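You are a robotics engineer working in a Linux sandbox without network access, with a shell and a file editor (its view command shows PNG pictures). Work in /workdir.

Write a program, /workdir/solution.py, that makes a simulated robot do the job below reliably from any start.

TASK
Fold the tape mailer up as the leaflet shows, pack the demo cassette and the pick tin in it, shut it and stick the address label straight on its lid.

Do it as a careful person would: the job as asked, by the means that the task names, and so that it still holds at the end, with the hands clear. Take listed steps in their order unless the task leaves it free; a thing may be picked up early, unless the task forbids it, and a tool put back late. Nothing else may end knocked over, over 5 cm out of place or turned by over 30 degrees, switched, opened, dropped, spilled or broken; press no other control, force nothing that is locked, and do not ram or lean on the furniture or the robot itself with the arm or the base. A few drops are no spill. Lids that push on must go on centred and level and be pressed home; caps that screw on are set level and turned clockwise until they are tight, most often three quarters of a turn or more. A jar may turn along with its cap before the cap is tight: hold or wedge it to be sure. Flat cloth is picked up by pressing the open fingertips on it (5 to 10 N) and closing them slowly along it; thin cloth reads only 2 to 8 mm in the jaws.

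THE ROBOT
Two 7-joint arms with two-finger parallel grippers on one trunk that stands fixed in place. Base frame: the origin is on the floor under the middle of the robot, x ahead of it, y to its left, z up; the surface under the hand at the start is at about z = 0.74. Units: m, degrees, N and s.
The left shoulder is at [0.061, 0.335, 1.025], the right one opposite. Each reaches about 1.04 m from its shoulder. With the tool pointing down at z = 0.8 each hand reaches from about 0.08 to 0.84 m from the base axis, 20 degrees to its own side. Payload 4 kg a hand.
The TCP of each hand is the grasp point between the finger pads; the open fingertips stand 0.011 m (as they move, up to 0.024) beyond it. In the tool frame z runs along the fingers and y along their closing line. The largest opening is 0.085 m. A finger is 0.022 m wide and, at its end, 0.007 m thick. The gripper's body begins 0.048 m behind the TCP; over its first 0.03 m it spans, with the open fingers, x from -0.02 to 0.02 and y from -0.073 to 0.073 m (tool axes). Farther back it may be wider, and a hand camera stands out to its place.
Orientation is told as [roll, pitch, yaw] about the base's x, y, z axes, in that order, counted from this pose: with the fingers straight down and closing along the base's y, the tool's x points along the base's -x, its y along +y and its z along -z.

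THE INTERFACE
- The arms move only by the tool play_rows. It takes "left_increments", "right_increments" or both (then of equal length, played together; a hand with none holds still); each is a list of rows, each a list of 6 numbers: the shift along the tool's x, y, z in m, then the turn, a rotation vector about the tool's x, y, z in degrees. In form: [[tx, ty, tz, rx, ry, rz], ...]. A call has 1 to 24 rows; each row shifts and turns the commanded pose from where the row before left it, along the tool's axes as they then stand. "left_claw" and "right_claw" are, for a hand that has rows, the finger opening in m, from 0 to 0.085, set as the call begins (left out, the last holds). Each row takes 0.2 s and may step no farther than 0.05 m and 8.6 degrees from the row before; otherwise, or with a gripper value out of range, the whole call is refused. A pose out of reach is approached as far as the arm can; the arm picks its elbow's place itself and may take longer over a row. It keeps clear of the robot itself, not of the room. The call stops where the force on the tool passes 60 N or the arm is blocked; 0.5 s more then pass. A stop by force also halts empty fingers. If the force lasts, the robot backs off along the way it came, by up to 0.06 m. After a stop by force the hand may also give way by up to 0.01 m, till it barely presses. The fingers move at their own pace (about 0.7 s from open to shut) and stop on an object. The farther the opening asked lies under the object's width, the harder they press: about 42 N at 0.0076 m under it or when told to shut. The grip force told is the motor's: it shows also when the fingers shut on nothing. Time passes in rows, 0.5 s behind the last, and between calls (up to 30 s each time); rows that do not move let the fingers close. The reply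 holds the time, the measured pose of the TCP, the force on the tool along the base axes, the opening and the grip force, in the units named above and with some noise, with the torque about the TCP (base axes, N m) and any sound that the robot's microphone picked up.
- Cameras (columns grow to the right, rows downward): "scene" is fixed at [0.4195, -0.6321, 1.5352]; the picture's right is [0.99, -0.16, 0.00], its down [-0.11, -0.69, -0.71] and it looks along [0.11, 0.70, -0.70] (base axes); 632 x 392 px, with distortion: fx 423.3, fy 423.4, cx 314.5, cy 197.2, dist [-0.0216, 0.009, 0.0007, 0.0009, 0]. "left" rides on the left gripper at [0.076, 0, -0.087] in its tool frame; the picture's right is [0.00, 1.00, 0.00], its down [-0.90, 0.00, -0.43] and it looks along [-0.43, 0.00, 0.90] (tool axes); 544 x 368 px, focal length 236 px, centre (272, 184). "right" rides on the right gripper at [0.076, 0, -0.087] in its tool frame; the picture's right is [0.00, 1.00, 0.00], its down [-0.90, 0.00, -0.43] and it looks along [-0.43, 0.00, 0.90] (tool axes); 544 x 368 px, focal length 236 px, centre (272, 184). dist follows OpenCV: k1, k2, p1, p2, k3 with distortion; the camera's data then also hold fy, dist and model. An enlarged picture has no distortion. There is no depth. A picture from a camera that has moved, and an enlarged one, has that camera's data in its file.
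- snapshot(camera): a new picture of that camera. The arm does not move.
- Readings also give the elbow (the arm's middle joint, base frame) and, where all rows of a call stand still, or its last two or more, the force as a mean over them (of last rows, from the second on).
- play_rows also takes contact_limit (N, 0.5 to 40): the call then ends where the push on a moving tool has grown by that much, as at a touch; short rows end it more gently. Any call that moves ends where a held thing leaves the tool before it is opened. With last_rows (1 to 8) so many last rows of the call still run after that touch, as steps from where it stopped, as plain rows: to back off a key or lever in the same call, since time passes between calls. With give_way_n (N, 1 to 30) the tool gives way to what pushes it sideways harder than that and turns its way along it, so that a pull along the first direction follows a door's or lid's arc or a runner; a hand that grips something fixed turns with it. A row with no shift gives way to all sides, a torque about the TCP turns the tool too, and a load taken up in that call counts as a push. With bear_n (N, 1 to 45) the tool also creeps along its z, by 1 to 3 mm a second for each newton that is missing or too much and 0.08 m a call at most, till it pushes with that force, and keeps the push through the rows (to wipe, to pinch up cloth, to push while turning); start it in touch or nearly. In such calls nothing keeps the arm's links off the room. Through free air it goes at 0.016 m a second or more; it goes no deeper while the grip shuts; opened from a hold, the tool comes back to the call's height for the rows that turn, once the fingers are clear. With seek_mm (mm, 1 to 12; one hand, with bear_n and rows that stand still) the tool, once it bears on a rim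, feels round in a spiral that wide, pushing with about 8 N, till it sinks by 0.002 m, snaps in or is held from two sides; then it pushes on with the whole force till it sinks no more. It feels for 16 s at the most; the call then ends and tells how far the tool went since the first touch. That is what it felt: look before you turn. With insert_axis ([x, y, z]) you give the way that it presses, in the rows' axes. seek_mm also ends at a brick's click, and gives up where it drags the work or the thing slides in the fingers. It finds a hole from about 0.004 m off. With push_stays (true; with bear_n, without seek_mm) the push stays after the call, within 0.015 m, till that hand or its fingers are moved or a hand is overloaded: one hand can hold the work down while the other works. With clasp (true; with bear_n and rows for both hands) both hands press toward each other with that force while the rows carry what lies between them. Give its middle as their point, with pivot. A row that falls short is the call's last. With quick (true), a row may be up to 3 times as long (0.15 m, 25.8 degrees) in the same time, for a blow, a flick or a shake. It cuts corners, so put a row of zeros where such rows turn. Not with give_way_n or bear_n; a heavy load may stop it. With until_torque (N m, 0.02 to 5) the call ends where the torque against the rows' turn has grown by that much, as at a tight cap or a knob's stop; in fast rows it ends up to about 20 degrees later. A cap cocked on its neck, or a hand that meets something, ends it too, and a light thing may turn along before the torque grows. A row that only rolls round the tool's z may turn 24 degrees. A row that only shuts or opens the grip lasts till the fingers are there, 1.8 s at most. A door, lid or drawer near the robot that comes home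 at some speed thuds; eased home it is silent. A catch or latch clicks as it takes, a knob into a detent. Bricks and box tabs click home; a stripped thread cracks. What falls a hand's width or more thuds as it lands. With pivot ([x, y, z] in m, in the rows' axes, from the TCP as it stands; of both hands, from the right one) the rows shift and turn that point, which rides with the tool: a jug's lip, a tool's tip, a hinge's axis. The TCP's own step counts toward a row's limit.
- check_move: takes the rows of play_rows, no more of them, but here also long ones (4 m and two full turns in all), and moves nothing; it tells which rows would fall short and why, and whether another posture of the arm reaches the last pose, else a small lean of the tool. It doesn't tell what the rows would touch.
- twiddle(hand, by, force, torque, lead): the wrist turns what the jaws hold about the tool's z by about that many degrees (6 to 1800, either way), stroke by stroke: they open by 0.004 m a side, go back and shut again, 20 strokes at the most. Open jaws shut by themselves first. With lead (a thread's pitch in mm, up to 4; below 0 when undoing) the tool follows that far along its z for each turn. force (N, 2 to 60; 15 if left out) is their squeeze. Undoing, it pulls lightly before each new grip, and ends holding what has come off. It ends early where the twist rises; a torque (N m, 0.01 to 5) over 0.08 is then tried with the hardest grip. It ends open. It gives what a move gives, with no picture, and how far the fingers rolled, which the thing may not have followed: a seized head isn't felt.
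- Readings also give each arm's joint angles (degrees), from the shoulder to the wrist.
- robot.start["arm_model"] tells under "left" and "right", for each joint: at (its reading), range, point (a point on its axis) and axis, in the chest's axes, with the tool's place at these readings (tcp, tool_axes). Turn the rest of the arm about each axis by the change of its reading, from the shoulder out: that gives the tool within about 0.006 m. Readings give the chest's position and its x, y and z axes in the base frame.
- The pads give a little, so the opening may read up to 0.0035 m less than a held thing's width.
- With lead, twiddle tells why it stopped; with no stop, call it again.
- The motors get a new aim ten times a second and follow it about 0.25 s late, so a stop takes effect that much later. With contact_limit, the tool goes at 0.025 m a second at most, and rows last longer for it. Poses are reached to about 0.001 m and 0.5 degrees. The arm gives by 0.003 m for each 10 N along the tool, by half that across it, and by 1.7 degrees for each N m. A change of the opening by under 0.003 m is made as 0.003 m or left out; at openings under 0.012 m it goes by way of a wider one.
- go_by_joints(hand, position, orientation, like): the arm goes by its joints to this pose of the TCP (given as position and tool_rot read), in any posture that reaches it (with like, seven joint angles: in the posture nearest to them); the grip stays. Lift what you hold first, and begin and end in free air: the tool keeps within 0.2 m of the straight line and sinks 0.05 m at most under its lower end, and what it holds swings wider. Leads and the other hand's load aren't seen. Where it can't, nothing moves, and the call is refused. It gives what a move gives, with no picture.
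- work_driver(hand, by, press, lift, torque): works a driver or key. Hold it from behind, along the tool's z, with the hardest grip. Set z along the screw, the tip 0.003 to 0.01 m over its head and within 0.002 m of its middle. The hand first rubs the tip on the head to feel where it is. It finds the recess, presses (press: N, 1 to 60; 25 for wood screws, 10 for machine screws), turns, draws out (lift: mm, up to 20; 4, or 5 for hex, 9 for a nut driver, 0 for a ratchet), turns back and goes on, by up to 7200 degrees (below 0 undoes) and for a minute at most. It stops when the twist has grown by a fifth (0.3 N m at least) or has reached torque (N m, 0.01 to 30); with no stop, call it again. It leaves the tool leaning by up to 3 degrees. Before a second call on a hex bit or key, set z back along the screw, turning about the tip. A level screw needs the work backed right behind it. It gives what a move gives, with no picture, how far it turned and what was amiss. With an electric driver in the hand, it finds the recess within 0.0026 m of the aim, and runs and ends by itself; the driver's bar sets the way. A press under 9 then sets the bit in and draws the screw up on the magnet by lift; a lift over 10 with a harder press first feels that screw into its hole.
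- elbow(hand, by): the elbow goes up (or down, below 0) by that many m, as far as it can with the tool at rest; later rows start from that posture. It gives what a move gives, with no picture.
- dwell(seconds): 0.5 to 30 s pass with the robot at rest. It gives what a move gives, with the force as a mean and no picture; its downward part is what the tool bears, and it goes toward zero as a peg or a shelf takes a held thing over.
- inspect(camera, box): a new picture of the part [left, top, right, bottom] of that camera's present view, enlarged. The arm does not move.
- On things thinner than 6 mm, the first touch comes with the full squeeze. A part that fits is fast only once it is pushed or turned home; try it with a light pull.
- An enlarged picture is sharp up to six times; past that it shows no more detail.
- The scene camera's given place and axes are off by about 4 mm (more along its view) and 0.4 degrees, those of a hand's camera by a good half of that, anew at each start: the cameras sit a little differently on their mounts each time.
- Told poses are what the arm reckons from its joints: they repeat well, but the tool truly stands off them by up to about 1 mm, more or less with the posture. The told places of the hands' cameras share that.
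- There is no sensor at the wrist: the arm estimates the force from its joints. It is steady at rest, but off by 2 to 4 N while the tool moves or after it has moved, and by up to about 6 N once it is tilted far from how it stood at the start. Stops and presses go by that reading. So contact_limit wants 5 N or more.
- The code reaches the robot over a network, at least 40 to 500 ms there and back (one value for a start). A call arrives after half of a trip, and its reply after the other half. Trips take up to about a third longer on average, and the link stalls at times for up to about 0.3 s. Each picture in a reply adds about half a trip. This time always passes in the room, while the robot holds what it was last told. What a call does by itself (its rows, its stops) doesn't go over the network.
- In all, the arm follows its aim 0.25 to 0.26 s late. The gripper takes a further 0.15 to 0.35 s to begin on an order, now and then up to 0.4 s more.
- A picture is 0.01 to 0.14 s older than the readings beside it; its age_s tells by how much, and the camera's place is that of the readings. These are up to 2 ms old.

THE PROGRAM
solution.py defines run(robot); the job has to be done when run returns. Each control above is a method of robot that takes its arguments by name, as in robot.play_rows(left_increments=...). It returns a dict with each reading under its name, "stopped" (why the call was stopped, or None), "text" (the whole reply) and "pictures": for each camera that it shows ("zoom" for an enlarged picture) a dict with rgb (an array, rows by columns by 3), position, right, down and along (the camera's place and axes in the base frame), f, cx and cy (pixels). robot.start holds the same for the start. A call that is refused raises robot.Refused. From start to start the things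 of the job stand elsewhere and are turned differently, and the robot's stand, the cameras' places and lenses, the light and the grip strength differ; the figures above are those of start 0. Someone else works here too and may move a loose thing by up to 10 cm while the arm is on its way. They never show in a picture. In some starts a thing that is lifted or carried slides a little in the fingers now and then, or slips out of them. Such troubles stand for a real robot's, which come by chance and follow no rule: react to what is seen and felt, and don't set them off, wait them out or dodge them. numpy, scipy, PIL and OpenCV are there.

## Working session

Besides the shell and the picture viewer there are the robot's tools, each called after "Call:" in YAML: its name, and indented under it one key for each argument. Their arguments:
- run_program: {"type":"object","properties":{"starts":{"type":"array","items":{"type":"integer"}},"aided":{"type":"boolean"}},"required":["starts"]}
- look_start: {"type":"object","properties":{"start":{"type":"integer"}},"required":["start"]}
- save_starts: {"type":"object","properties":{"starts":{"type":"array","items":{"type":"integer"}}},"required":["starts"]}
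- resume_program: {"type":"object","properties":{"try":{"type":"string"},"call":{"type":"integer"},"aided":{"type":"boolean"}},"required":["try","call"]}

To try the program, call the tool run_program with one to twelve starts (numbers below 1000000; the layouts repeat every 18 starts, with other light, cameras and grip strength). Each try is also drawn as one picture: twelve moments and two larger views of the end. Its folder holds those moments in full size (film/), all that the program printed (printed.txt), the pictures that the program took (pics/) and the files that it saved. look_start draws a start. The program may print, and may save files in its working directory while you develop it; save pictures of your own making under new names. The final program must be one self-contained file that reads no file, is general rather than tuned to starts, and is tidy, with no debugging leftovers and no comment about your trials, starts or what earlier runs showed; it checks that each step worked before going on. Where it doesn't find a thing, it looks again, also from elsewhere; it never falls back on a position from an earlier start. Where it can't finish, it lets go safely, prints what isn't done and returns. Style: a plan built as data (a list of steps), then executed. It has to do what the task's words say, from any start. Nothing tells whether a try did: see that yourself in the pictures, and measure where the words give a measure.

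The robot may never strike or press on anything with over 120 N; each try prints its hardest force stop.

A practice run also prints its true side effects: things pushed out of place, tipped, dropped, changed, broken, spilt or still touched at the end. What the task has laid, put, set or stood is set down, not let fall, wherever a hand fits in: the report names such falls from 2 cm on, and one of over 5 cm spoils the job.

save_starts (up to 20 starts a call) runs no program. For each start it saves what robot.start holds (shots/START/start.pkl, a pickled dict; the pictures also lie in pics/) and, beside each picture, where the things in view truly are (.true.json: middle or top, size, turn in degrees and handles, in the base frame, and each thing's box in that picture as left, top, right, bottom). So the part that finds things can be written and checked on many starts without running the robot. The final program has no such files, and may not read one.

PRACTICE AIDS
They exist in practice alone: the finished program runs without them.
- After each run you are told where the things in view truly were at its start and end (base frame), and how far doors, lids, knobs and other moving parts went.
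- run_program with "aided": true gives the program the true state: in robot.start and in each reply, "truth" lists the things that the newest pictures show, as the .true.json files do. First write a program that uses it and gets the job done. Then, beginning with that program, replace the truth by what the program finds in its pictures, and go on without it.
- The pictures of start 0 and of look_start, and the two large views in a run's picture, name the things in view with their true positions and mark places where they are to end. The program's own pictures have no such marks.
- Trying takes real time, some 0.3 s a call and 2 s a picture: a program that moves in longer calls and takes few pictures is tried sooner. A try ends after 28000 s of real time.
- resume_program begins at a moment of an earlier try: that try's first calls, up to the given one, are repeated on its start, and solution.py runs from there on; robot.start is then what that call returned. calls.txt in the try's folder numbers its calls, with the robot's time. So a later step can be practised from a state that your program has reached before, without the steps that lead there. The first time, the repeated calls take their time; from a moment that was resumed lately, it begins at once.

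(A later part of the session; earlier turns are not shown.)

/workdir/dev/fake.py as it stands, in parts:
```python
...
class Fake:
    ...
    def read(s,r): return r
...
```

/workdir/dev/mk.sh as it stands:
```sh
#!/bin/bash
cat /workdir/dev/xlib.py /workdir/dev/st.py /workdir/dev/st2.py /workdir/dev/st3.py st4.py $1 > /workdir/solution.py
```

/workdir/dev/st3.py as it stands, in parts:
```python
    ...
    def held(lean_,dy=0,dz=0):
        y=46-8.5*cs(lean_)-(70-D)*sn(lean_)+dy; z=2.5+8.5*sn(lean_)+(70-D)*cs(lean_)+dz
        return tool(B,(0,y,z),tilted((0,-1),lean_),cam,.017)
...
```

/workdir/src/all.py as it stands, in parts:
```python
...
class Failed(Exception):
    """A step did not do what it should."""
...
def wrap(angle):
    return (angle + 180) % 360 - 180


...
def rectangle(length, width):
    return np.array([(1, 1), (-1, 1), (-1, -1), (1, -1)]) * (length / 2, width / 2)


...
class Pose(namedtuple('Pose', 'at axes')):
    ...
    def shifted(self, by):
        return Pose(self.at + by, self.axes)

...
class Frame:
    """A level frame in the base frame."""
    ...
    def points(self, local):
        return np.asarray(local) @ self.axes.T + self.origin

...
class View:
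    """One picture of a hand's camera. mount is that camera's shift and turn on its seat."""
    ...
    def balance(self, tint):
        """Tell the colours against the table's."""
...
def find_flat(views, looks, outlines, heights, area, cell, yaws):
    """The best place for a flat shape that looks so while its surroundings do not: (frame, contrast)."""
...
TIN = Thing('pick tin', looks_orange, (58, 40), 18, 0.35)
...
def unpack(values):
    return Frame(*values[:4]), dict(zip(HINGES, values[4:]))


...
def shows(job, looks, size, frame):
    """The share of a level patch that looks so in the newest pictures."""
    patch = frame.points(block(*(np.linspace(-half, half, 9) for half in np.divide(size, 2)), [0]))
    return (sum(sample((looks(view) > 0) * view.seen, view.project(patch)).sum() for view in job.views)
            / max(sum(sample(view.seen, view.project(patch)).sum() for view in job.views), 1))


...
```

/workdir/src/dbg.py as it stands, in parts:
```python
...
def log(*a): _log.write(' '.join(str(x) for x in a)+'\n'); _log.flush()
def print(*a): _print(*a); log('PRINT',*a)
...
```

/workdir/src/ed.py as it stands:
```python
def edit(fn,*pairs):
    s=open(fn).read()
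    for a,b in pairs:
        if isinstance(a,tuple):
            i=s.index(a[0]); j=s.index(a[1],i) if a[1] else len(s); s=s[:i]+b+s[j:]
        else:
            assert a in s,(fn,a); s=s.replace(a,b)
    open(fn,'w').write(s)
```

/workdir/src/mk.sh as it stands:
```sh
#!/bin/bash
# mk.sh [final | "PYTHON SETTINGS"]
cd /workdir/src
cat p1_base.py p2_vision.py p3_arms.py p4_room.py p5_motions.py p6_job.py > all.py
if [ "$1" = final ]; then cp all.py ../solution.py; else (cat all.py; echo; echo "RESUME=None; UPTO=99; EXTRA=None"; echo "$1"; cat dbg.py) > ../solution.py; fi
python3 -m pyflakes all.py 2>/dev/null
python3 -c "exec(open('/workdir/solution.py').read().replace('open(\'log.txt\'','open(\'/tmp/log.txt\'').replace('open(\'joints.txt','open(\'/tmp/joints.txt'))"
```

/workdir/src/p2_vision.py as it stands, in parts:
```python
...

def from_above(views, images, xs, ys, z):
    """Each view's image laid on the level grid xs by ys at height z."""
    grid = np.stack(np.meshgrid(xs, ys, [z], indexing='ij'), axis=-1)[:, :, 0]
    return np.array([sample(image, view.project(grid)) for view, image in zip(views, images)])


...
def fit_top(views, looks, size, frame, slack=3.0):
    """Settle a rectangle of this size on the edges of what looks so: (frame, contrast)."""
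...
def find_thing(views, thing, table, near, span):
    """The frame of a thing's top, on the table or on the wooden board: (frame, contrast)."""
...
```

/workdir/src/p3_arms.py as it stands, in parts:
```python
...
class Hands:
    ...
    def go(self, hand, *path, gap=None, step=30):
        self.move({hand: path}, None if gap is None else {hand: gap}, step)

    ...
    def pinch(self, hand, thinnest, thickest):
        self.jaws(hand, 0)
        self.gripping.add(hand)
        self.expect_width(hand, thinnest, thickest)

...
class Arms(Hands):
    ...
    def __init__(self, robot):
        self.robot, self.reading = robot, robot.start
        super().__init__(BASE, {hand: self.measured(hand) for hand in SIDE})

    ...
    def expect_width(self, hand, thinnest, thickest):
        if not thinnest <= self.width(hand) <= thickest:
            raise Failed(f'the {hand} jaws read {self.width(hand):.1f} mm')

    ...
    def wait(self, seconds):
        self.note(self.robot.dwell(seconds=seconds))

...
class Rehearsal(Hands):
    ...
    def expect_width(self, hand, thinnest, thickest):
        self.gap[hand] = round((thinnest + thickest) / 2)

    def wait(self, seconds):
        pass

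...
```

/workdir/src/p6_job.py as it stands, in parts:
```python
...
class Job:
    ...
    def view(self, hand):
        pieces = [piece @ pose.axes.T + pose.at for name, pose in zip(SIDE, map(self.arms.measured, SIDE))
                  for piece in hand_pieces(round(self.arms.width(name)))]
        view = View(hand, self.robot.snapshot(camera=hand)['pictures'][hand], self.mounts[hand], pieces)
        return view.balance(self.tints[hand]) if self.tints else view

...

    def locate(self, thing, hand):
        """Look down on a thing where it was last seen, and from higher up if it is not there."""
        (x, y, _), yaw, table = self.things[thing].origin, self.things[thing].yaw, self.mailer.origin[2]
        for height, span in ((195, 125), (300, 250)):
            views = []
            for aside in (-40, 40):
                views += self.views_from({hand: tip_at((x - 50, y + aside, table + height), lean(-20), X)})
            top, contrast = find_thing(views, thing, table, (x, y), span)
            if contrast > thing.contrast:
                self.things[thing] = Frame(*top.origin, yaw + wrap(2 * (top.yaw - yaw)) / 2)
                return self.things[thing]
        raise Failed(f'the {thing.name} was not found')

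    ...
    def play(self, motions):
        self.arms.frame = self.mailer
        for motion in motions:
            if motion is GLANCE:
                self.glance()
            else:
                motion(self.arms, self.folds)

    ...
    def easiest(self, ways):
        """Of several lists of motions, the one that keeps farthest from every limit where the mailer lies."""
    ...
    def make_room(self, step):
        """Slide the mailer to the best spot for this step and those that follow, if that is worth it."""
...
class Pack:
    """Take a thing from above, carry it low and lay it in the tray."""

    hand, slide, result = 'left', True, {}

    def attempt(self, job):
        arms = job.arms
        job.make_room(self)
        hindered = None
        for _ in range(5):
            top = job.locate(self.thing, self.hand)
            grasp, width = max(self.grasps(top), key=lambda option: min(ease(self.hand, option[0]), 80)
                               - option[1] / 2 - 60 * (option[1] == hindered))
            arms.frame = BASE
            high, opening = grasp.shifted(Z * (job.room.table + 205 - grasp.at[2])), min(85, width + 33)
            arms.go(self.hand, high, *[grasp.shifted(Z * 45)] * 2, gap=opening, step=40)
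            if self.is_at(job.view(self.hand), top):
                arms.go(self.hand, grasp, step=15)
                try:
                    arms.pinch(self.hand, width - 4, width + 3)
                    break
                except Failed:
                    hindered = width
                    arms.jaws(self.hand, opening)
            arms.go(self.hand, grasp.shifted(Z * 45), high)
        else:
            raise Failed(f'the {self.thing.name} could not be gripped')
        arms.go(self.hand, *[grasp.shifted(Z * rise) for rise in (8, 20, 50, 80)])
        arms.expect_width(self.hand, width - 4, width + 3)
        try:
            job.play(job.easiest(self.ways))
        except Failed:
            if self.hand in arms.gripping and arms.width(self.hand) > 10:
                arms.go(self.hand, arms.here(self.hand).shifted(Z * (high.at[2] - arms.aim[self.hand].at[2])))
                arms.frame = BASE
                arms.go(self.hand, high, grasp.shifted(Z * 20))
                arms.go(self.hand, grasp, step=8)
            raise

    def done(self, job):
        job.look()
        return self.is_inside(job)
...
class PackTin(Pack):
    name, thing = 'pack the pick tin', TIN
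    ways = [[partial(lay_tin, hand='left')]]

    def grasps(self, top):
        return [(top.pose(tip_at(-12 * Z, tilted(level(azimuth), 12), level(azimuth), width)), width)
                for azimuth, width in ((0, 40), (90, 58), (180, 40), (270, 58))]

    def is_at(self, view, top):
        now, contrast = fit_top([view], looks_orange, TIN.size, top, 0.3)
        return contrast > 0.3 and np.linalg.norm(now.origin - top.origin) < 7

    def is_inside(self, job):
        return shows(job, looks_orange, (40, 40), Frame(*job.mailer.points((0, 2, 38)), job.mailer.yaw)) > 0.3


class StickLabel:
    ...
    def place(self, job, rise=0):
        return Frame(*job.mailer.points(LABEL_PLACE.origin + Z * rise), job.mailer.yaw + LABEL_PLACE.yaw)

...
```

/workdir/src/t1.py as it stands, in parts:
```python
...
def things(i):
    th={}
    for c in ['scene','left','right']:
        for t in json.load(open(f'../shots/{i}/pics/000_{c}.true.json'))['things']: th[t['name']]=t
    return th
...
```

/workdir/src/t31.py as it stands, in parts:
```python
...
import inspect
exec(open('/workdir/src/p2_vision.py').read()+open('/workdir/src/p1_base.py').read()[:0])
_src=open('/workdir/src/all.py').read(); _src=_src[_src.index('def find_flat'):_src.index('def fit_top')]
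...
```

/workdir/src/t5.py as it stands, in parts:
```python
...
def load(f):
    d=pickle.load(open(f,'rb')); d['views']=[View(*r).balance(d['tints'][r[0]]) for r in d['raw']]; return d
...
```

View /tmp/m.png

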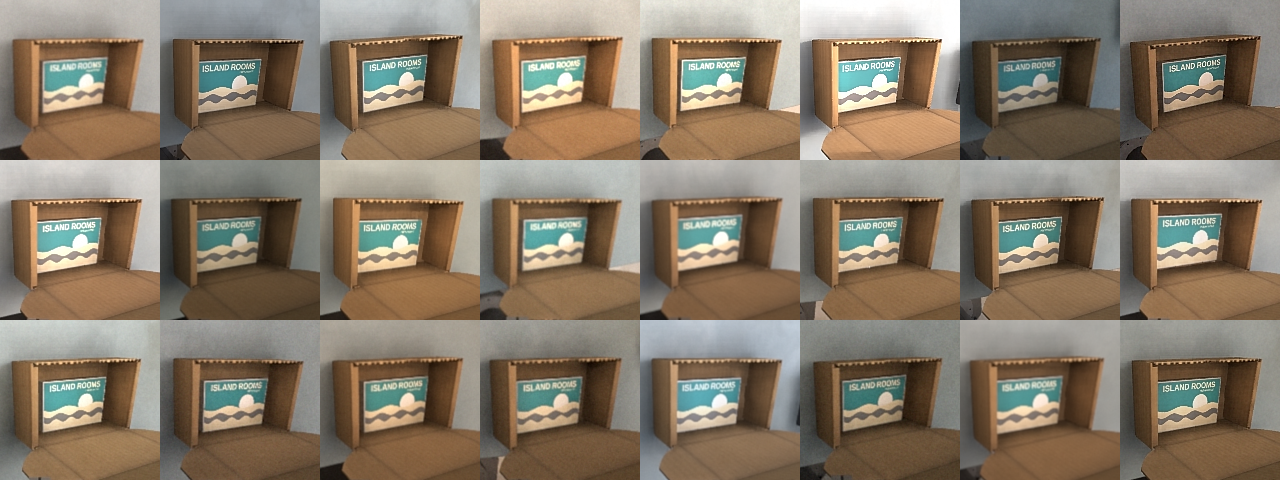

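```bash
cd /workdir/src; cat > t38.py <<'E'
import sys,pickle,glob,re,types
exec(open('/workdir/src/all.py').read())
for run in sorted(glob.glob('/workdir/runs/114_start*')+glob.glob('/workdir/runs/110_start*')+glob.glob('/workdir/runs/102_start*')):
    try: L=open(run+'/log.txt').read()
    except Exception: continue
    out=run[14:]
    for step in (10,11):
        m=re.search(r'look#(\d+)[^\n]*\n  shows [\d.]+\nSTEP %d'%step,L)
        if not m: continue
        d=pickle.load(open(run+'/look%03d.pkl'%int(m[1]),'rb'))
        views=[View(*r).balance(d['tints'][r[0]]) for r in d['raw']]
        job=types.SimpleNamespace(views=views); fr=unpack(d['values'])[0]; top=Frame(*fr.points((0,2,38)),fr.yaw)
        best=max(shows(job,looks_orange,(40,40),Frame(*fr.points((x,y,38)),fr.yaw)) for x in(-40,0,40) for y in (-18,2,22))
        c=find_flat(views,looks_orange,[rectangle(*TIN.size)],[top.origin[2]],np.column_stack([top.origin[:2]-45,top.origin[:2]+45]),3,range(0,180,12))[1]
        out+=' | mid %.2f any %.2f flat %.2f neutral %.2f'%(shows(job,looks_orange,(40,40),top),best,c,shows(job,lambda v:.4-np.abs(v.warm),(32,32),top))
    print(out)
E
python3 t38.py
```

```text
102_start115 | mid 0.00 any 0.11 flat 0.08 neutral 0.51 | mid 0.84 any 0.84 flat 0.71 neutral 0.00
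102_start123 | mid 0.00 any 0.22 flat 0.15 neutral 0.36 | mid 0.91 any 0.91 flat 0.75 neutral 0.00
102_start129 | mid 0.00 any 0.18 flat 0.11 neutral 0.35 | mid 0.90 any 0.90 flat 0.78 neutral 0.00
102_start131 | mid 0.00 any 0.18 flat 0.10 neutral 0.49 | mid 0.65 any 0.65 flat 0.53 neutral 0.00
102_start134 | mid 0.00 any 0.05 flat 0.06 neutral 0.47 | mid 0.85 any 0.85 flat 0.72 neutral 0.01
102_start138 | mid 0.00 any 0.17 flat 0.08 neutral 0.43
102_start139 | mid 0.00 any 0.19 flat 0.09 neutral 0.31 | mid 0.90 any 0.90 flat 0.80 neutral 0.00
102_start154 | mid 0.00 any 0.19 flat 0.11 neutral 0.26 | mid 0.85 any 0.85 flat 0.72 neutral 0.00
102_start162 | mid 0.00 any 0.07 flat 0.07 neutral 0.55 | mid 0.90 any 0.90 flat 0.80 neutral 0.00
102_start180 | mid 0.00 any 0.06 flat 0.06 neutral 0.36 | mid 0.90 any 0.90 flat 0.81 neutral 0.00
102_start182 | mid 0.00 any 0.22 flat 0.07 neutral 0.55 | mid 0.88 any 0.88 flat 0.77 neutral 0.00
102_start188 | mid 0.00 any 0.11 flat 0.07 neutral 0.33 | mid 0.68 any 0.68 flat 0.60 neutral 0.00
110_start212 | mid 0.00 any 0.11 flat 0.08 neutral 0.29 | mid 0.90 any 0.90 flat 0.81 neutral 0.00
110_start222 | mid 0.00 any 0.23 flat 0.13 neutral 0.32 | mid 0.90 any 0.90 flat 0.78 neutral 0.00
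110_start223 | mid 0.00 any 0.12 flat 0.07 neutral 0.45 | mid 0.89 any 0.89 flat 0.80 neutral 0.00
110_start224 | mid 0.00 any 0.19 flat 0.13 neutral 0.30 | mid 0.72 any 0.72 flat 0.63 neutral 0.00
110_start225 | mid 0.00 any 0.19 flat 0.09 neutral 0.50 | mid 0.89 any 0.89 flat 0.77 neutral 0.00
110_start226 | mid 0.00 any 0.19 flat 0.09 neutral 0.42 | mid 0.69 any 0.69 flat 0.58 neutral 0.00
110_start227 | mid 0.00 any 0.15 flat 0.10 neutral 0.41 | mid 0.91 any 0.91 flat 0.80 neutral 0.00
110_start228 | mid 0.00 any 0.17 flat 0.06 neutral 0.54 | mid 0.89 any 0.89 flat 0.76 neutral 0.00
110_start229 | mid 0.00 any 0.17 flat 0.08 neutral 0.34 | mid 0.74 any 0.74 flat 0.69 neutral 0.00
110_start230 | mid 0.00 any 0.11 flat 0.07 neutral 0.35 | mid 0.90 any 0.90 flat 0.81 neutral 0.00
110_start231 | mid 0.00 any 0.01 flat 0.05 neutral 0.47 | mid 0.87 any 0.87 flat 0.77 neutral 0.00
110_start234 | mid 0.00 any 0.25 flat 0.15 neutral 0.34 | mid 0.64 any 0.64 flat 0.59 neutral 0.00
114_start232 | mid 0.00 any 0.03 flat 0.05 neutral 0.48 | mid 0.90 any 0.90 flat 0.79 neutral 0.00
114_start233 | mid 0.00 any 0.19 flat 0.10 neutral 0.42 | mid 0.70 any 0.70 flat 0.65 neutral 0.00
114_start235 | mid 0.00 any 0.21 flat 0.12 neutral 0.39 | mid 0.91 any 0.91 flat 0.78 neutral 0.00
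114_start236 | mid 0.00 any 0.22 flat 0.04 neutral 0.60 | mid 0.64 any 0.64 flat 0.53 neutral 0.00
114_start237 | mid 0.00 any 0.19 flat 0.11 neutral 0.46 | mid 0.89 any 0.89 flat 0.76 neutral 0.00
114_start238 | mid 0.00 any 0.12 flat 0.09 neutral 0.30 | mid 0.90 any 0.90 flat 0.80 neutral 0.00
114_start239 | mid 0.00 any 0.13 flat 0.07 neutral 0.30 | mid 0.77 any 0.77 flat 0.70 neutral 0.00
114_start240 | mid 0.00 any 0.15 flat 0.12 neutral 0.35
114_start246 | mid 0.00 any 0.05 flat 0.05 neutral 0.49 | mid 0.88 any 0.88 flat 0.79 neutral 0.00
114_start248 | mid 0.00 any 0.19 flat 0.07 neutral 0.28 | mid 0.91 any 0.91 flat 0.81 neutral 0.00
114_start249 | mid 0.00 any 0.21 flat 0.07 neutral 0.41 | mid 0.92 any 0.92 flat 0.83 neutral 0.00
114_start252 | mid 0.00 any 0.22 flat 0.13 neutral 0.42 | mid 0.89 any 0.89 flat 0.77 neutral 0.00
```

```bash
cd /workdir/src; cat > /tmp/e.py <<'E'
from ed import edit
edit('p2_vision.py',
("""def from_above(views, images""","""def looks_colourless(view):
    return 0.4 - np.abs(view.warm)


def from_above(views, images"""))
edit('p3_arms.py',
("""        self.robot, self.reading = robot, robot.start
""","""        self.robot, self.reading, self.slipped_at = robot, robot.start, None
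"""),
("""        short = re.search(r'short by ([\\d.]+) m and ([\\d.]+) degrees', stopped)
        if 'held thing' not in stopped and not (short and float(short[1]) < 0.02 and float(short[2]) < 8):
""","""        short = re.search(r'short by ([\\d.]+) m and ([\\d.]+) degrees', stopped)
        if 'held thing' in stopped:
            self.slipped_at = dict(self.aim)
        elif not (short and float(short[1]) < 0.02 and float(short[2]) < 8):
"""))
edit('p6_job.py',
("""    def locate(self, thing, hand):
        \"\"\"Look down on a thing where it was last seen, and from higher up if it is not there.\"\"\"
""","""    def locate(self, thing, hand, *undersides):
        \"\"\"Look down on a thing where it was last seen, and from higher up if it is not there.
        undersides: how it looks if it has turned over.\"\"\"
"""),
("""            top, contrast = find_thing(views, thing, table, (x, y), span)
            if contrast > thing.contrast:
                self.things[thing] = Frame(*top.origin, yaw + wrap(2 * (top.yaw - yaw)) / 2)
                return self.things[thing]
""","""            for looks in (thing.looks, *undersides):
                top, contrast = find_thing(views, thing._replace(looks=looks), table, (x, y), span)
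                if contrast > thing.contrast:
                    self.things[thing] = Frame(*top.origin, yaw + wrap(2 * (top.yaw - yaw)) / 2)
                    return self.things[thing]
"""),
("""    \"\"\"Take a thing from above, carry it low and lay it in the tray.\"\"\"

    hand, slide, result = 'left', True, {}

    def attempt(self, job):
        arms = job.arms
        job.make_room(self)
        hindered = None
        for _ in range(5):
            top = job.locate(self.thing, self.hand)
""","""    \"\"\"Take a thing from above, carry it low and lay it in the tray.\"\"\"

    hand, slide, result, undersides = 'left', True, {}, ()

    def pick(self, job):
        \"\"\"Grip the thing, and tell the pose high over the grip and the width held.\"\"\"
        arms, hindered = job.arms, None
        for _ in range(5):
            top = job.locate(self.thing, self.hand, *self.undersides)
"""),
("""                    arms.pinch(self.hand, width - 4, width + 3)
                    break
""","""                    arms.pinch(self.hand, width - 4, width + 3)
                    return high, width
"""),
("""        else:
            raise Failed(f'the {self.thing.name} could not be gripped')
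        arms.go(self.hand, *[grasp.shifted(Z * rise) for rise in (8, 20, 50, 80)])
        arms.expect_width(self.hand, width - 4, width + 3)
        try:
            job.play(job.easiest(self.ways))
""","""        raise Failed(f'the {self.thing.name} could not be gripped')

    def attempt(self, job):
        job.make_room(self)
        high, width = self.pick(job)
        arms, grasp = job.arms, job.arms.aim[self.hand]
        arms.slipped_at = None
        try:
            arms.go(self.hand, *[grasp.shifted(Z * rise) for rise in (8, 20, 50, 80)])
            arms.expect_width(self.hand, width - 4, width + 3)
            job.play(job.easiest(self.ways))
"""),
("""                arms.go(self.hand, grasp, step=8)
            raise
""","""                arms.go(self.hand, grasp, step=8)
            elif arms.slipped_at:
                job.things[self.thing] = Frame(*arms.slipped_at[self.hand].at, job.things[self.thing].yaw)
            raise
"""),
("""    name, thing = 'pack the pick tin', TIN
""","""    \"\"\"A tin that has slipped may lie with its bare metal base up, or anywhere in the tray.\"\"\"

    name, thing, undersides = 'pack the pick tin', TIN, (looks_pale,)
"""),
("""        now, contrast = fit_top([view], looks_orange, TIN.size, top, 0.3)
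        return contrast > 0.3 and np.linalg.norm(now.origin - top.origin) < 7
""","""        fits = (fit_top([view], looks, TIN.size, top, 0.3) for looks in (TIN.looks, *self.undersides))
        return any(contrast > 0.3 and np.linalg.norm(now.origin - top.origin) < 7 for now, contrast in fits)
"""),
("""        return shows(job, looks_orange, (40, 40), Frame(*job.mailer.points((0, 2, 38)), job.mailer.yaw)) > 0.3
""","""        place = Frame(*job.mailer.points((0, 2, 38)), job.mailer.yaw)
        _, contrast = find_flat(job.views, TIN.looks, [rectangle(*TIN.size)], place.origin[2:],
                                np.add.outer(place.origin[:2], (-45, 45)), 3, range(0, 180, 12))
        return contrast > 0.33 or shows(job, looks_colourless, (32, 32), place) > 0.8
"""))
E
PYTHONPATH=. python3 /tmp/e.py; sed -n '/^class Pack:/,/^class StickLabel/p' p6_job.py; grep -n "thing is\|is LABEL" p*.py; head -40 sim.py
```

```text
class Pack:
    """Take a thing from above, carry it low and lay it in the tray."""

    hand, slide, result, undersides = 'left', True, {}, ()

    def pick(self, job):
        """Grip the thing, and tell the pose high over the grip and the width held."""
        arms, hindered = job.arms, None
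        for _ in range(5):
            top = job.locate(self.thing, self.hand, *self.undersides)
            grasp, width = max(self.grasps(top), key=lambda option: min(ease(self.hand, option[0]), 80)
                               - option[1] / 2 - 60 * (option[1] == hindered))
            arms.frame = BASE
            high, opening = grasp.shifted(Z * (job.room.table + 205 - grasp.at[2])), min(85, width + 33)
            arms.go(self.hand, high, *[grasp.shifted(Z * 45)] * 2, gap=opening, step=40)
            if self.is_at(job.view(self.hand), top):
                arms.go(self.hand, grasp, step=15)
                try:
                    arms.pinch(self.hand, width - 4, width + 3)
                    return high, width
                except Failed:
                    hindered = width
                    arms.jaws(self.hand, opening)
            arms.go(self.hand, grasp.shifted(Z * 45), high)
        raise Failed(f'the {self.thing.name} could not be gripped')

    def attempt(self, job):
        job.make_room(self)
        high, width = self.pick(job)
        arms, grasp = job.arms, job.arms.aim[self.hand]
        arms.slipped_at = None
        try:
            arms.go(self.hand, *[grasp.shifted(Z * rise) for rise in (8, 20, 50, 80)])
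            arms.expect_width(self.hand, width - 4, width + 3)
            job.play(job.easiest(self.ways))
        except Failed:
            if self.hand in arms.gripping and arms.width(self.hand) > 10:
                arms.go(self.hand, arms.here(self.hand).shifted(Z * (high.at[2] - arms.aim[self.hand].at[2])))
                arms.frame = BASE
                arms.go(self.hand, high, grasp.shifted(Z * 20))
                arms.go(self.hand, grasp, step=8)
            elif arms.slipped_at:
                job.things[self.thing] = Frame(*arms.slipped_at[self.hand].at, job.things[self.thing].yaw)
            raise

    def done(self, job):
        job.look()
        return self.is_inside(job)


class PackCassette(Pack):
    name, thing = 'pack the cassette', CASSETTE
    ways = [[partial(lay_cassette, hand='left', camera=camera)] for camera in (-X, X)]

    def grasps(self, top):
        return [(top.pose(tip_at(-13 * Z, Z, camera, 17)), 17) for camera in (X, -X)]

    def is_at(self, view, top):
        return outlined(view, CASSETTE.size, top) > 0.87

    def is_inside(self, job):
        return shows(job, lambda view: -view.card, (70, 40), Frame(*job.mailer.points((0, 8, 20)), job.mailer.yaw)) > 0.4


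class PackTin(Pack):
    """A tin that has slipped may lie with its bare metal base up, or anywhere in the tray."""

    name, thing, undersides = 'pack the pick tin', TIN, (looks_pale,)
    ways = [[partial(lay_tin, hand='left')]]

    def grasps(self, top):
        return [(top.pose(tip_at(-12 * Z, tilted(level(azimuth), 12), level(azimuth), width)), width)
                for azimuth, width in ((0, 40), (90, 58), (180, 40), (270, 58))]

    def is_at(self, view, top):
        fits = (fit_top([view], looks, TIN.size, top, 0.3) for looks in (TIN.looks, *self.undersides))
        return any(contrast > 0.3 and np.linalg.norm(now.origin - top.origin) < 7 for now, contrast in fits)

    def is_inside(self, job):
        place = Frame(*job.mailer.points((0, 2, 38)), job.mailer.yaw)
        _, contrast = find_flat(job.views, TIN.looks, [rectangle(*TIN.size)], place.origin[2:],
                                np.add.outer(place.origin[:2], (-45, 45)), 3, range(0, 180, 12))
        return contrast > 0.33 or shows(job, looks_colourless, (32, 32), place) > 0.8


class StickLabel:
p2_vision.py:173:    heights = table + thing.height + np.array([0] if thing is LABEL else [0, BOARD])
p2_vision.py:175:    if thing is not LABEL:
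p2_vision.py:180:    return fit_top(views, thing.looks, thing.size, top, 3 if thing is LABEL else 0.3)
# offline dry run of the plan: ideal outcomes, true kinematics, fine collision model
import sys,pickle,inspect,time,glob
exec(open('/workdir/src/all.py').read())
sys.path.insert(0,'/workdir/dev'); import col
np.set_printoptions(precision=0,suppress=True,linewidth=200)
class Kin:
    def __init__(s,m,chest=(0,0,1.0247)):
        s.at=np.array(m['at']); s.rng=np.array(m['range']); s.pt=np.array(m['point'])+chest; s.ax=np.array([unit(a) for a in m['axis']])
        s.tcp=np.array(m['tcp'])+chest; s.R=Rotation.from_matrix(np.array(m['tool_axes']).T).as_matrix()
    def fk(s,q):
        Rs=Rotation.from_rotvec(s.ax*np.radians(q-s.at)[:,None]).as_matrix()
        R=np.eye(3); t=np.zeros(3); P=[];A=[]
        for i in range(7):
            P.append(R@s.pt[i]+t); A.append(R@s.ax[i]); t=t+R@(s.pt[i]-Rs[i]@s.pt[i]); R=R@Rs[i]
        return R@s.tcp+t,R@s.R,np.array(P),np.array(A)
    def ik(s,p,R,q0,centre=0.15,it=14):
        q=np.array(q0,float); mid=s.rng.mean(1); half=(s.rng[:,1]-s.rng[:,0])/2
        for i in range(it):
            pc,Rc,P,A=s.fk(q); e=np.r_[p-pc,.3*Rotation.from_matrix(R@Rc.T).as_rotvec()]
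            if np.abs(e).max()<3e-4 and i>3: break
            J=np.vstack([np.cross(A,pc-P).T,.3*A.T]); Ji=J.T@np.linalg.inv(J@J.T+1e-4*np.eye(6)); dq=Ji@e
            if i<it-5: dq+=(np.eye(7)-Ji@J)@(-centre*((q-mid)/half)**5)
            dq*=min(1,.3/max(np.abs(dq).max(),1e-9)); q=np.clip(q+np.degrees(dq),s.rng[:,0],s.rng[:,1])
        return q,np.abs(e).max()
def fine(g): return [thinned(c,5) for c in col.hand(g)]
fine=lru_cache(None)(fine)
def card_cloud(frame,folds):
    out={}
    for (n,p),ax,o in zip(PANELS.items(),*panel_poses(frame,folds)):
        if n not in _PC: _PC[n]=col._poly(p.outline,3.5)[:,:2]
        out[n]=_PC[n]@ax[:,:2].T+o
    return out
_PC={}
def sh(h): return h.replace('left ','L').replace('right ','R').replace(' wall','').replace('wall ','').replace(' ear','E')
class Fake:
    class Refused(Exception): pass
    def __init__(s,start,verbose):
        s.start=dict(start); s.r=dict(start); s.kin={h:Kin(start['arm_model'][h]) for h in SIDE}; s.q={h:np.array(start[h+'_joint angles']) for h in SIDE}
        s.pose={}; s.gap=dict.fromkeys(SIDE,85); s.v=verbose; s.job=None; s.n=0; s.t=0; s.worst={}
        for h in SIDE:
```

```bash
cd /workdir/runs; for f in 097_start*/log.txt 102_start*/log.txt 110_start*/log.txt 114_start*/log.txt; do awk -v f=$f '/^STEP/{s=$2} /held thing/{print f, "step", s, $0}' $f; done | cut -c1-130; awk '/STEP 10/,/STEP 11/' 102_start129/log.txt | cut -c1-160
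```

```text
097_start100/log.txt step 8    TEXT 268 stopped in row 4 (right hand): the held thing left the tool; the commanded pose is now the
097_start103/log.txt step 6    TEXT 176 stopped in row 4 (left hand): the held thing left the tool; the commanded pose is now the 
097_start103/log.txt step 8    TEXT 267 stopped in row 4 (right hand): the held thing left the tool; the commanded pose is now the
097_start103/log.txt step 14    TEXT 418 stopped in row 4 (right hand): the held thing left the tool; the commanded pose is now th
097_start63/log.txt step 6    TEXT 167 stopped in row 4 (left hand): the held thing left the tool; the commanded pose is now the m
097_start63/log.txt step 8    TEXT 247 stopped in row 4 (right hand): the held thing left the tool; the commanded pose is now the 
097_start63/log.txt step 14    TEXT 393 stopped in row 4 (right hand): the held thing left the tool; the commanded pose is now the
097_start64/log.txt step 6    TEXT 168 stopped in row 1 (left hand): the held thing left the tool; the commanded pose is now the m
097_start64/log.txt step 8    TEXT 272 stopped in row 4 (right hand): the held thing left the tool; the commanded pose is now the 
097_start69/log.txt step 6    TEXT 167 stopped in row 4 (left hand): the held thing left the tool; the commanded pose is now the m
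097_start69/log.txt step 14    TEXT 394 stopped in row 3 (right hand): the held thing left the tool; the commanded pose is now the
097_start71/log.txt step 6    TEXT 167 stopped in row 4 (left hand): the held thing left the tool; the commanded pose is now the m
097_start71/log.txt step 8    TEXT 258 stopped in row 4 (right hand): the held thing left the tool; the commanded pose is now the 
097_start72/log.txt step 6    TEXT 163 stopped in row 1 (left hand): the held thing left the tool; the commanded pose is now the m
097_start72/log.txt step 6    TEXT 168 stopped in row 4 (left hand): the held thing left the tool; the commanded pose is now the m
097_start72/log.txt step 6    TEXT 171 stopped in row 6 (left hand): the held thing left the tool; the commanded pose is now the m
097_start72/log.txt step 8    TEXT 250 stopped in row 4 (right hand): the held thing left the tool; the commanded pose is now the 
097_start72/log.txt step 14    TEXT 391 stopped in row 3 (right hand): the held thing left the tool; the commanded pose is now the
097_start77/log.txt step 6    TEXT 168 stopped in row 4 (left hand): the held thing left the tool; the commanded pose is now the m
097_start77/log.txt step 8    TEXT 261 stopped in row 3 (right hand): the held thing left the tool; the commanded pose is now the 
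097_start77/log.txt step 8    TEXT 272 stopped in row 4 (right hand): the held thing left the tool; the commanded pose is now the 
097_start77/log.txt step 14    TEXT 413 stopped in row 3 (right hand): the held thing left the tool; the commanded pose is now the
097_start78/log.txt step 6    TEXT 176 stopped in row 4 (left hand): the held thing left the tool; the commanded pose is now the m
097_start78/log.txt step 8    TEXT 279 stopped in row 4 (right hand): the held thing left the tool; the commanded pose is now the 
097_start78/log.txt step 14    TEXT 431 stopped in row 4 (right hand): the held thing left the tool; the commanded pose is now the
097_start80/log.txt step 6    TEXT 172 stopped in row 1 (left hand): the held thing left the tool; the commanded pose is now the m
097_start80/log.txt step 6    TEXT 177 stopped in row 4 (left hand): the held thing left the tool; the commanded pose is now the m
097_start80/log.txt step 6    TEXT 180 stopped in row 6 (left hand): the held thing left the tool; the commanded pose is now the m
097_start80/log.txt step 8    TEXT 266 stopped in row 4 (right hand): the held thing left the tool; the commanded pose is now the 
097_start80/log.txt step 14    TEXT 419 stopped in row 4 (right hand): the held thing left the tool; the commanded pose is now the
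097_start84/log.txt step 6    TEXT 176 stopped in row 4 (left hand): the held thing left the tool; the commanded pose is now the m
097_start84/log.txt step 6    TEXT 179 stopped in row 6 (left hand): the held thing left the tool; the commanded pose is now the m
097_start84/log.txt step 8    TEXT 270 stopped in row 4 (right hand): the held thing left the tool; the commanded pose is now the 
097_start84/log.txt step 14    TEXT 418 stopped in row 3 (right hand): the held thing left the tool; the commanded pose is now the
097_start85/log.txt step 6    TEXT 176 stopped in row 4 (left hand): the held thing left the tool; the commanded pose is now the m
097_start85/log.txt step 8    TEXT 260 stopped in row 4 (right hand): the held thing left the tool; the commanded pose is now the 
097_start85/log.txt step 14    TEXT 412 stopped in row 3 (right hand): the held thing left the tool; the commanded pose is now the
102_start115/log.txt step 6    TEXT 194 stopped in row 4 (left hand): the held thing left the tool; the commanded pose is now the 
102_start115/log.txt step 8    TEXT 289 stopped in row 4 (right hand): the held thing left the tool; the commanded pose is now the
102_start123/log.txt step 6    TEXT 167 stopped in row 4 (left hand): the held thing left the tool; the commanded pose is now the 
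102_start123/log.txt step 8    TEXT 258 stopped in row 4 (right hand): the held thing left the tool; the commanded pose is now the
102_start123/log.txt step 14    TEXT 402 stopped in row 4 (right hand): the held thing left the tool; the commanded pose is now th
102_start129/log.txt step 6    TEXT 167 stopped in row 4 (left hand): the held thing left the tool; the commanded pose is now the 
102_start129/log.txt step 8    TEXT 249 stopped in row 1 (right hand): the held thing left the tool; the commanded pose is now the
102_start129/log.txt step 10    TEXT 310 stopped in row 7 (left hand): the held thing left the tool; the commanded pose is now the
102_start129/log.txt step 14    TEXT 434 stopped in row 3 (right hand): the held thing left the tool; the commanded pose is now th
102_start131/log.txt step 6    TEXT 168 stopped in row 4 (left hand): the held thing left the tool; the commanded pose is now the 
102_start131/log.txt step 8    TEXT 262 stopped in row 4 (right hand): the held thing left the tool; the commanded pose is now the
102_start131/log.txt step 14    TEXT 404 stopped in row 4 (right hand): the held thing left the tool; the commanded pose is now th
102_start134/log.txt step 6    TEXT 178 stopped in row 6 (left hand): the held thing left the tool; the commanded pose is now the 
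102_start134/log.txt step 8    TEXT 270 stopped in row 4 (right hand): the held thing left the tool; the commanded pose is now the
102_start134/log.txt step 14    TEXT 427 stopped in row 4 (right hand): the held thing left the tool; the commanded pose is now th
102_start138/log.txt step 6    TEXT 168 stopped in row 4 (left hand): the held thing left the tool; the commanded pose is now the 
102_start138/log.txt step 8    TEXT 262 stopped in row 4 (right hand): the held thing left the tool; the commanded pose is now the
102_start139/log.txt step 6    TEXT 176 stopped in row 4 (left hand): the held thing left the tool; the commanded pose is now the 
102_start139/log.txt step 6    TEXT 177 stopped in row 2 (left hand): the held thing left the tool; the commanded pose is now the 
102_start139/log.txt step 8    TEXT 272 stopped in row 4 (right hand): the held thing left the tool; the commanded pose is now the
102_start139/log.txt step 14    TEXT 429 stopped in row 4 (right hand): the held thing left the tool; the commanded pose is now th
102_start154/log.txt step 8    TEXT 262 stopped in row 1 (right hand): the held thing left the tool; the commanded pose is now the
102_start154/log.txt step 14    TEXT 419 stopped in row 4 (right hand): the held thing left the tool; the commanded pose is now th
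102_start162/log.txt step 8    TEXT 257 stopped in row 4 (right hand): the held thing left the tool; the commanded pose is now the
102_start162/log.txt step 14    TEXT 399 stopped in row 4 (right hand): the held thing left the tool; the commanded pose is now th
102_start180/log.txt step 6    TEXT 169 stopped in row 4 (left hand): the held thing left the tool; the commanded pose is now the 
102_start180/log.txt step 6    TEXT 172 stopped in row 6 (left hand): the held thing left the tool; the commanded pose is now the 
102_start180/log.txt step 8    TEXT 249 stopped in row 4 (right hand): the held thing left the tool; the commanded pose is now the
102_start180/log.txt step 14    TEXT 390 stopped in row 4 (right hand): the held thing left the tool; the commanded pose is now th
102_start182/log.txt step 6    TEXT 168 stopped in row 4 (left hand): the held thing left the tool; the commanded pose is now the 
102_start182/log.txt step 8    TEXT 249 stopped in row 4 (right hand): the held thing left the tool; the commanded pose is now the
102_start182/log.txt step 14    TEXT 400 stopped in row 4 (right hand): the held thing left the tool; the commanded pose is now th
102_start188/log.txt step 6    TEXT 177 stopped in row 1 (left hand): the held thing left the tool; the commanded pose is now the 
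102_start188/log.txt step 8    TEXT 267 stopped in row 4 (right hand): the held thing left the tool; the commanded pose is now the
102_start188/log.txt step 14    TEXT 420 stopped in row 4 (right hand): the held thing left the tool; the commanded pose is now th
110_start212/log.txt step 6    TEXT 174 stopped in row 4 (left hand): the held thing left the tool; the commanded pose is now the 
110_start212/log.txt step 14    TEXT 407 stopped in row 4 (right hand): the held thing left the tool; the commanded pose is now th
110_start222/log.txt step 6    TEXT 167 stopped in row 3 (left hand): the held thing left the tool; the commanded pose is now the 
110_start222/log.txt step 6    TEXT 176 stopped in row 4 (left hand): the held thing left the tool; the commanded pose is now the 
110_start222/log.txt step 8    TEXT 282 stopped in row 4 (right hand): the held thing left the tool; the commanded pose is now the
110_start223/log.txt step 6    TEXT 168 stopped in row 4 (left hand): the held thing left the tool; the commanded pose is now the 
110_start223/log.txt step 8    TEXT 262 stopped in row 4 (right hand): the held thing left the tool; the commanded pose is now the
110_start223/log.txt step 14    TEXT 416 stopped in row 3 (right hand): the held thing left the tool; the commanded pose is now th
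110_start224/log.txt step 6    TEXT 176 stopped in row 4 (left hand): the held thing left the tool; the commanded pose is now the 
110_start224/log.txt step 8    TEXT 278 stopped in row 4 (right hand): the held thing left the tool; the commanded pose is now the
110_start225/log.txt step 6    TEXT 167 stopped in row 4 (left hand): the held thing left the tool; the commanded pose is now the 
110_start225/log.txt step 8    TEXT 247 stopped in row 4 (right hand): the held thing left the tool; the commanded pose is now the
110_start225/log.txt step 14    TEXT 388 stopped in row 3 (right hand): the held thing left the tool; the commanded pose is now th
110_start226/log.txt step 6    TEXT 185 stopped in row 4 (left hand): the held thing left the tool; the commanded pose is now the 
110_start226/log.txt step 8    TEXT 291 stopped in row 4 (right hand): the held thing left the tool; the commanded pose is now the
110_start226/log.txt step 14    TEXT 444 stopped in row 4 (right hand): the held thing left the tool; the commanded pose is now th
110_start227/log.txt step 6    TEXT 168 stopped in row 4 (left hand): the held thing left the tool; the commanded pose is now the 
110_start227/log.txt step 8    TEXT 276 stopped in row 4 (right hand): the held thing left the tool; the commanded pose is now the
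110_start227/log.txt step 14    TEXT 419 stopped in row 4 (right hand): the held thing left the tool; the commanded pose is now th
110_start228/log.txt step 6    TEXT 180 stopped in row 4 (left hand): the held thing left the tool; the commanded pose is now the 
110_start228/log.txt step 6    TEXT 183 stopped in row 6 (left hand): the held thing left the tool; the commanded pose is now the 
110_start228/log.txt step 8    TEXT 273 stopped in row 4 (right hand): the held thing left the tool; the commanded pose is now the
110_start228/log.txt step 8    TEXT 276 stopped in row 4 (right hand): the held thing left the tool; the commanded pose is now the
110_start228/log.txt step 14    TEXT 433 stopped in row 3 (right hand): the held thing left the tool; the commanded pose is now th
110_start229/log.txt step 6    TEXT 176 stopped in row 4 (left hand): the held thing left the tool; the commanded pose is now the 
110_start229/log.txt step 8    TEXT 301 stopped in row 4 (right hand): the held thing left the tool; the commanded pose is now the
110_start230/log.txt step 6    TEXT 173 stopped in row 4 (left hand): the held thing left the tool; the commanded pose is now the 
110_start230/log.txt step 8    TEXT 265 stopped in row 4 (right hand): the held thing left the tool; the commanded pose is now the
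110_start230/log.txt step 14    TEXT 410 stopped in row 4 (right hand): the held thing left the tool; the commanded pose is now th
110_start231/log.txt step 6    TEXT 167 stopped in row 4 (left hand): the held thing left the tool; the commanded pose is now the 
110_start231/log.txt step 8    TEXT 259 stopped in row 4 (right hand): the held thing left the tool; the commanded pose is now the
110_start231/log.txt step 14    TEXT 402 stopped in row 6 (right hand): the held thing left the tool; the commanded pose is now th
110_start231/log.txt step 14    TEXT 406 stopped in row 3 (right hand): the held thing left the tool; the commanded pose is now th
110_start234/log.txt step 6    TEXT 193 stopped in row 4 (left hand): the held thing left the tool; the commanded pose is now the 
110_start234/log.txt step 6    TEXT 196 stopped in row 6 (left hand): the held thing left the tool; the commanded pose is now the 
110_start234/log.txt step 8    TEXT 274 stopped in row 4 (right hand): the held thing left the tool; the commanded pose is now the
110_start234/log.txt step 14    TEXT 412 stopped in row 3 (right hand): the held thing left the tool; the commanded pose is now th
114_start232/log.txt step 6    TEXT 168 stopped in row 4 (left hand): the held thing left the tool; the commanded pose is now the 
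114_start232/log.txt step 8    TEXT 262 stopped in row 4 (right hand): the held thing left the tool; the commanded pose is now the
114_start232/log.txt step 14    TEXT 404 stopped in row 4 (right hand): the held thing left the tool; the commanded pose is now th
114_start233/log.txt step 6    TEXT 185 stopped in row 4 (left hand): the held thing left the tool; the commanded pose is now the 
114_start233/log.txt step 8    TEXT 279 stopped in row 4 (right hand): the held thing left the tool; the commanded pose is now the
114_start233/log.txt step 14    TEXT 420 stopped in row 3 (right hand): the held thing left the tool; the commanded pose is now th
114_start235/log.txt step 6    TEXT 167 stopped in row 4 (left hand): the held thing left the tool; the commanded pose is now the 
114_start235/log.txt step 8    TEXT 260 stopped in row 4 (right hand): the held thing left the tool; the commanded pose is now the
114_start235/log.txt step 14    TEXT 405 stopped in row 4 (right hand): the held thing left the tool; the commanded pose is now th
114_start236/log.txt step 6    TEXT 175 stopped in row 4 (left hand): the held thing left the tool; the commanded pose is now the 
114_start236/log.txt step 8    TEXT 256 stopped in row 4 (right hand): the held thing left the tool; the commanded pose is now the
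114_start236/log.txt step 14    TEXT 398 stopped in row 3 (right hand): the held thing left the tool; the commanded pose is now th
114_start237/log.txt step 6    TEXT 167 stopped in row 4 (left hand): the held thing left the tool; the commanded pose is now the 
114_start237/log.txt step 8    TEXT 246 stopped in row 4 (right hand): the held thing left the tool; the commanded pose is now the
114_start237/log.txt step 14    TEXT 390 stopped in row 4 (right hand): the held thing left the tool; the commanded pose is now th
114_start238/log.txt step 6    TEXT 167 stopped in row 4 (left hand): the held thing left the tool; the commanded pose is now the 
114_start238/log.txt step 8    TEXT 260 stopped in row 4 (right hand): the held thing left the tool; the commanded pose is now the
114_start238/log.txt step 8    TEXT 263 stopped in row 6 (right hand): the held thing left the tool; the commanded pose is now the
114_start238/log.txt step 14    TEXT 403 stopped in row 3 (right hand): the held thing left the tool; the commanded pose is now th
114_start239/log.txt step 6    TEXT 168 stopped in row 4 (left hand): the held thing left the tool; the commanded pose is now the 
114_start239/log.txt step 14    TEXT 407 stopped in row 3 (right hand): the held thing left the tool; the commanded pose is now th
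114_start240/log.txt step 6    TEXT 168 stopped in row 4 (left hand): the held thing left the tool; the commanded pose is now the 
114_start240/log.txt step 8    TEXT 275 stopped in row 4 (right hand): the held thing left the tool; the commanded pose is now the
114_start240/log.txt step 10    TEXT 334 stopped in row 5 (left hand): the held thing left the tool; the commanded pose is now the
114_start246/log.txt step 6    TEXT 176 stopped in row 4 (left hand): the held thing left the tool; the commanded pose is now the 
114_start246/log.txt step 8    TEXT 266 stopped in row 4 (right hand): the held thing left the tool; the commanded pose is now the
114_start246/log.txt step 14    TEXT 423 stopped in row 4 (right hand): the held thing left the tool; the commanded pose is now th
114_start248/log.txt step 6    TEXT 169 stopped in row 4 (left hand): the held thing left the tool; the commanded pose is now the 
114_start248/log.txt step 8    TEXT 261 stopped in row 4 (right hand): the held thing left the tool; the commanded pose is now the
114_start248/log.txt step 14    TEXT 407 stopped in row 4 (right hand): the held thing left the tool; the commanded pose is now th
114_start249/log.txt step 6    TEXT 167 stopped in row 4 (left hand): the held thing left the tool; the commanded pose is now the 
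114_start249/log.txt step 8    TEXT 253 stopped in row 4 (right hand): the held thing left the tool; the commanded pose is now the
114_start249/log.txt step 10    TEXT 296 stopped in row 1 (left hand): the held thing left the tool; the commanded pose is now the
114_start249/log.txt step 14    TEXT 408 stopped in row 4 (right hand): the held thing left the tool; the commanded pose is now th
114_start252/log.txt step 6    TEXT 171 stopped in row 4 (left hand): the held thing left the tool; the commanded pose is now the 
114_start252/log.txt step 8    TEXT 251 stopped in row 4 (right hand): the held thing left the tool; the commanded pose is now the
114_start252/log.txt step 14    TEXT 393 stopped in row 4 (right hand): the held thing left the tool; the commanded pose is now th
STEP 10 pack the pick tin call 284 t=529/1375
  find#24 pick tin 0.79 [541.5 323.2 770.2] -1 err [0.5 1.2 1.2] 0.7
  top#25 0.01 [-2.1 -1.5  0. ] 9.8
  find#26 pick tin 0.69 [552.3 296.6 770.2] -2 err [0.3 2.6 1.2] -0.1
  top#27 0.61 [ 3.5 -2.3  0.1] 1.2
   width left 46.0
  find#28 pick tin 0.69 [551.  300.1 770.2] -1 err [-0.   1.1  1.2] 1.3
  top#29 0.83 [-0.3  2.9 -0. ] -0.5
   width left 58.4
   TEXT 310 stopped in row 7 (left hand): the held thing left the tool; the commanded pose is now the measured one
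   width left 0.0
PRINT pack the pick tin: the left jaws read 0.0 mm
  look#30 c316 q0.87 (439 -64 92) err [-0.8 -0.2] -0.4 front=87/? back=90/? Linner=91/88 RbackE=83/89 Rtop=90/83 Rinner=91/96
  shows 0.00
  find#31 pick tin 0.67 [554.7 301.9 770.2] -1 err [-0.3  0.8  1.2] 0.6
  top#32 0.88 [ 3.9 -1.7  0. ] -0.3
   width left 45.6
  find#33 pick tin 0.72 [554.9 305.  770.2] -1 err [-0.1  1.   1.2] 1.2
  top#34 0.86 [-0.5  2.9 -0. ] -0.2
   width left 58.0
   width left 58.0
  play c335 cost 0.01
   width left 58.0
  look#35 c343 q0.86 (439 -64 92) err [-1.2 -0.1] -0.4 front=87/? back=90/? LbackE=87/89 Linner=91/88 Rtop=90/83 Rinner=91/96
  shows 0.90
STEP 11 turn the left wing in call 343 t=636/1611
```

```bash
cd /workdir/src; awk '/STEP 10/,/STEP 11/' ../runs/114_start249/log.txt | cut -c1-140; cat > /tmp/e.py <<'E'
from ed import edit
edit('p3_arms.py',
("""self.robot, self.reading, self.slipped_at = robot, robot.start, None""","""self.robot, self.reading, self.carrying = robot, robot.start, False"""),
("""        if 'held thing' in stopped:
            self.slipped_at = dict(self.aim)
        elif not (short and float(short[1]) < 0.02 and float(short[2]) < 8):
""","""        card_slid_out = 'held thing' in stopped and not self.carrying
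        if not (card_slid_out or (short and float(short[1]) < 0.02 and float(short[2]) < 8)):
"""))
edit('p6_job.py',
("""        arms.slipped_at = None
""","""        arms.carrying = True
"""),
("""        except Failed:
            if self.hand in arms.gripping and arms.width(self.hand) > 10:
""","""        except Failed:
            arms.wait(1)
            if self.hand in arms.gripping and arms.width(self.hand) > 10:
"""),
("""            elif arms.slipped_at:
                job.things[self.thing] = Frame(*arms.slipped_at[self.hand].at, job.things[self.thing].yaw)
            raise
""","""            else:
                job.things[self.thing] = Frame(*arms.aim[self.hand].at, job.things[self.thing].yaw)
            raise
        finally:
            arms.carrying = False
"""),
("""    def attempt(self, job):
        job.make_room(self)
        high, width = self.pick(job)
""","""    def attempt(self, job):
        \"\"\"If the carrying fails, the thing is put back, or looked for next where it left the fingers.\"\"\"
        job.make_room(self)
        high, width = self.pick(job)
"""))
E
PYTHONPATH=. python3 /tmp/e.py; ./mk.sh "RESUME=('114_start240',10); UPTO=10"; sed -n '/def recover/,/^class/p' p3_arms.py
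```

```text
STEP 10 pack the pick tin call 288 t=431/1116
  find#25 pick tin 0.80 [505.6 299.3 768.8] 5 
  top#26 0.88 [ 3.2 -0.5  0.1] 0.1
   TEXT 296 stopped in row 1 (left hand): the held thing left the tool; the commanded pose is now the measured one
   width left 22.5
  find#27 pick tin 0.76 [493.8 332.6 768.8] 5 
  top#28 0.83 [0.1 3.1 0.1] -0.4
   width left 58.0
   width left 58.0
  play c308 cost 0.03
   width left 58.0
  look#29 c316 q0.87 (451 32 92)  front=89/? back=88/?
  shows 0.92
STEP 11 turn the left wing in call 316 t=470/1202
    def recover(self, stopped):
        """Take up the hold again after a harmless stop, and tell how many rows are behind."""
        self.take_stock()
        short = re.search(r'short by ([\d.]+) m and ([\d.]+) degrees', stopped)
        card_slid_out = 'held thing' in stopped and not self.carrying
        if not (card_slid_out or (short and float(short[1]) < 0.02 and float(short[2]) < 8)):
            raise Failed(stopped)
        for hand, (_, pressed) in self.pressing.items():
            if np.linalg.norm(self.force(hand)) > 12:
                self.aim[hand] = pressed
            self.follow({hand: [pressed]}, {}, 8)
        return int(re.search(r'row (\d+)', stopped)[1]) - (not short)


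class Rehearsal(Hands):
```

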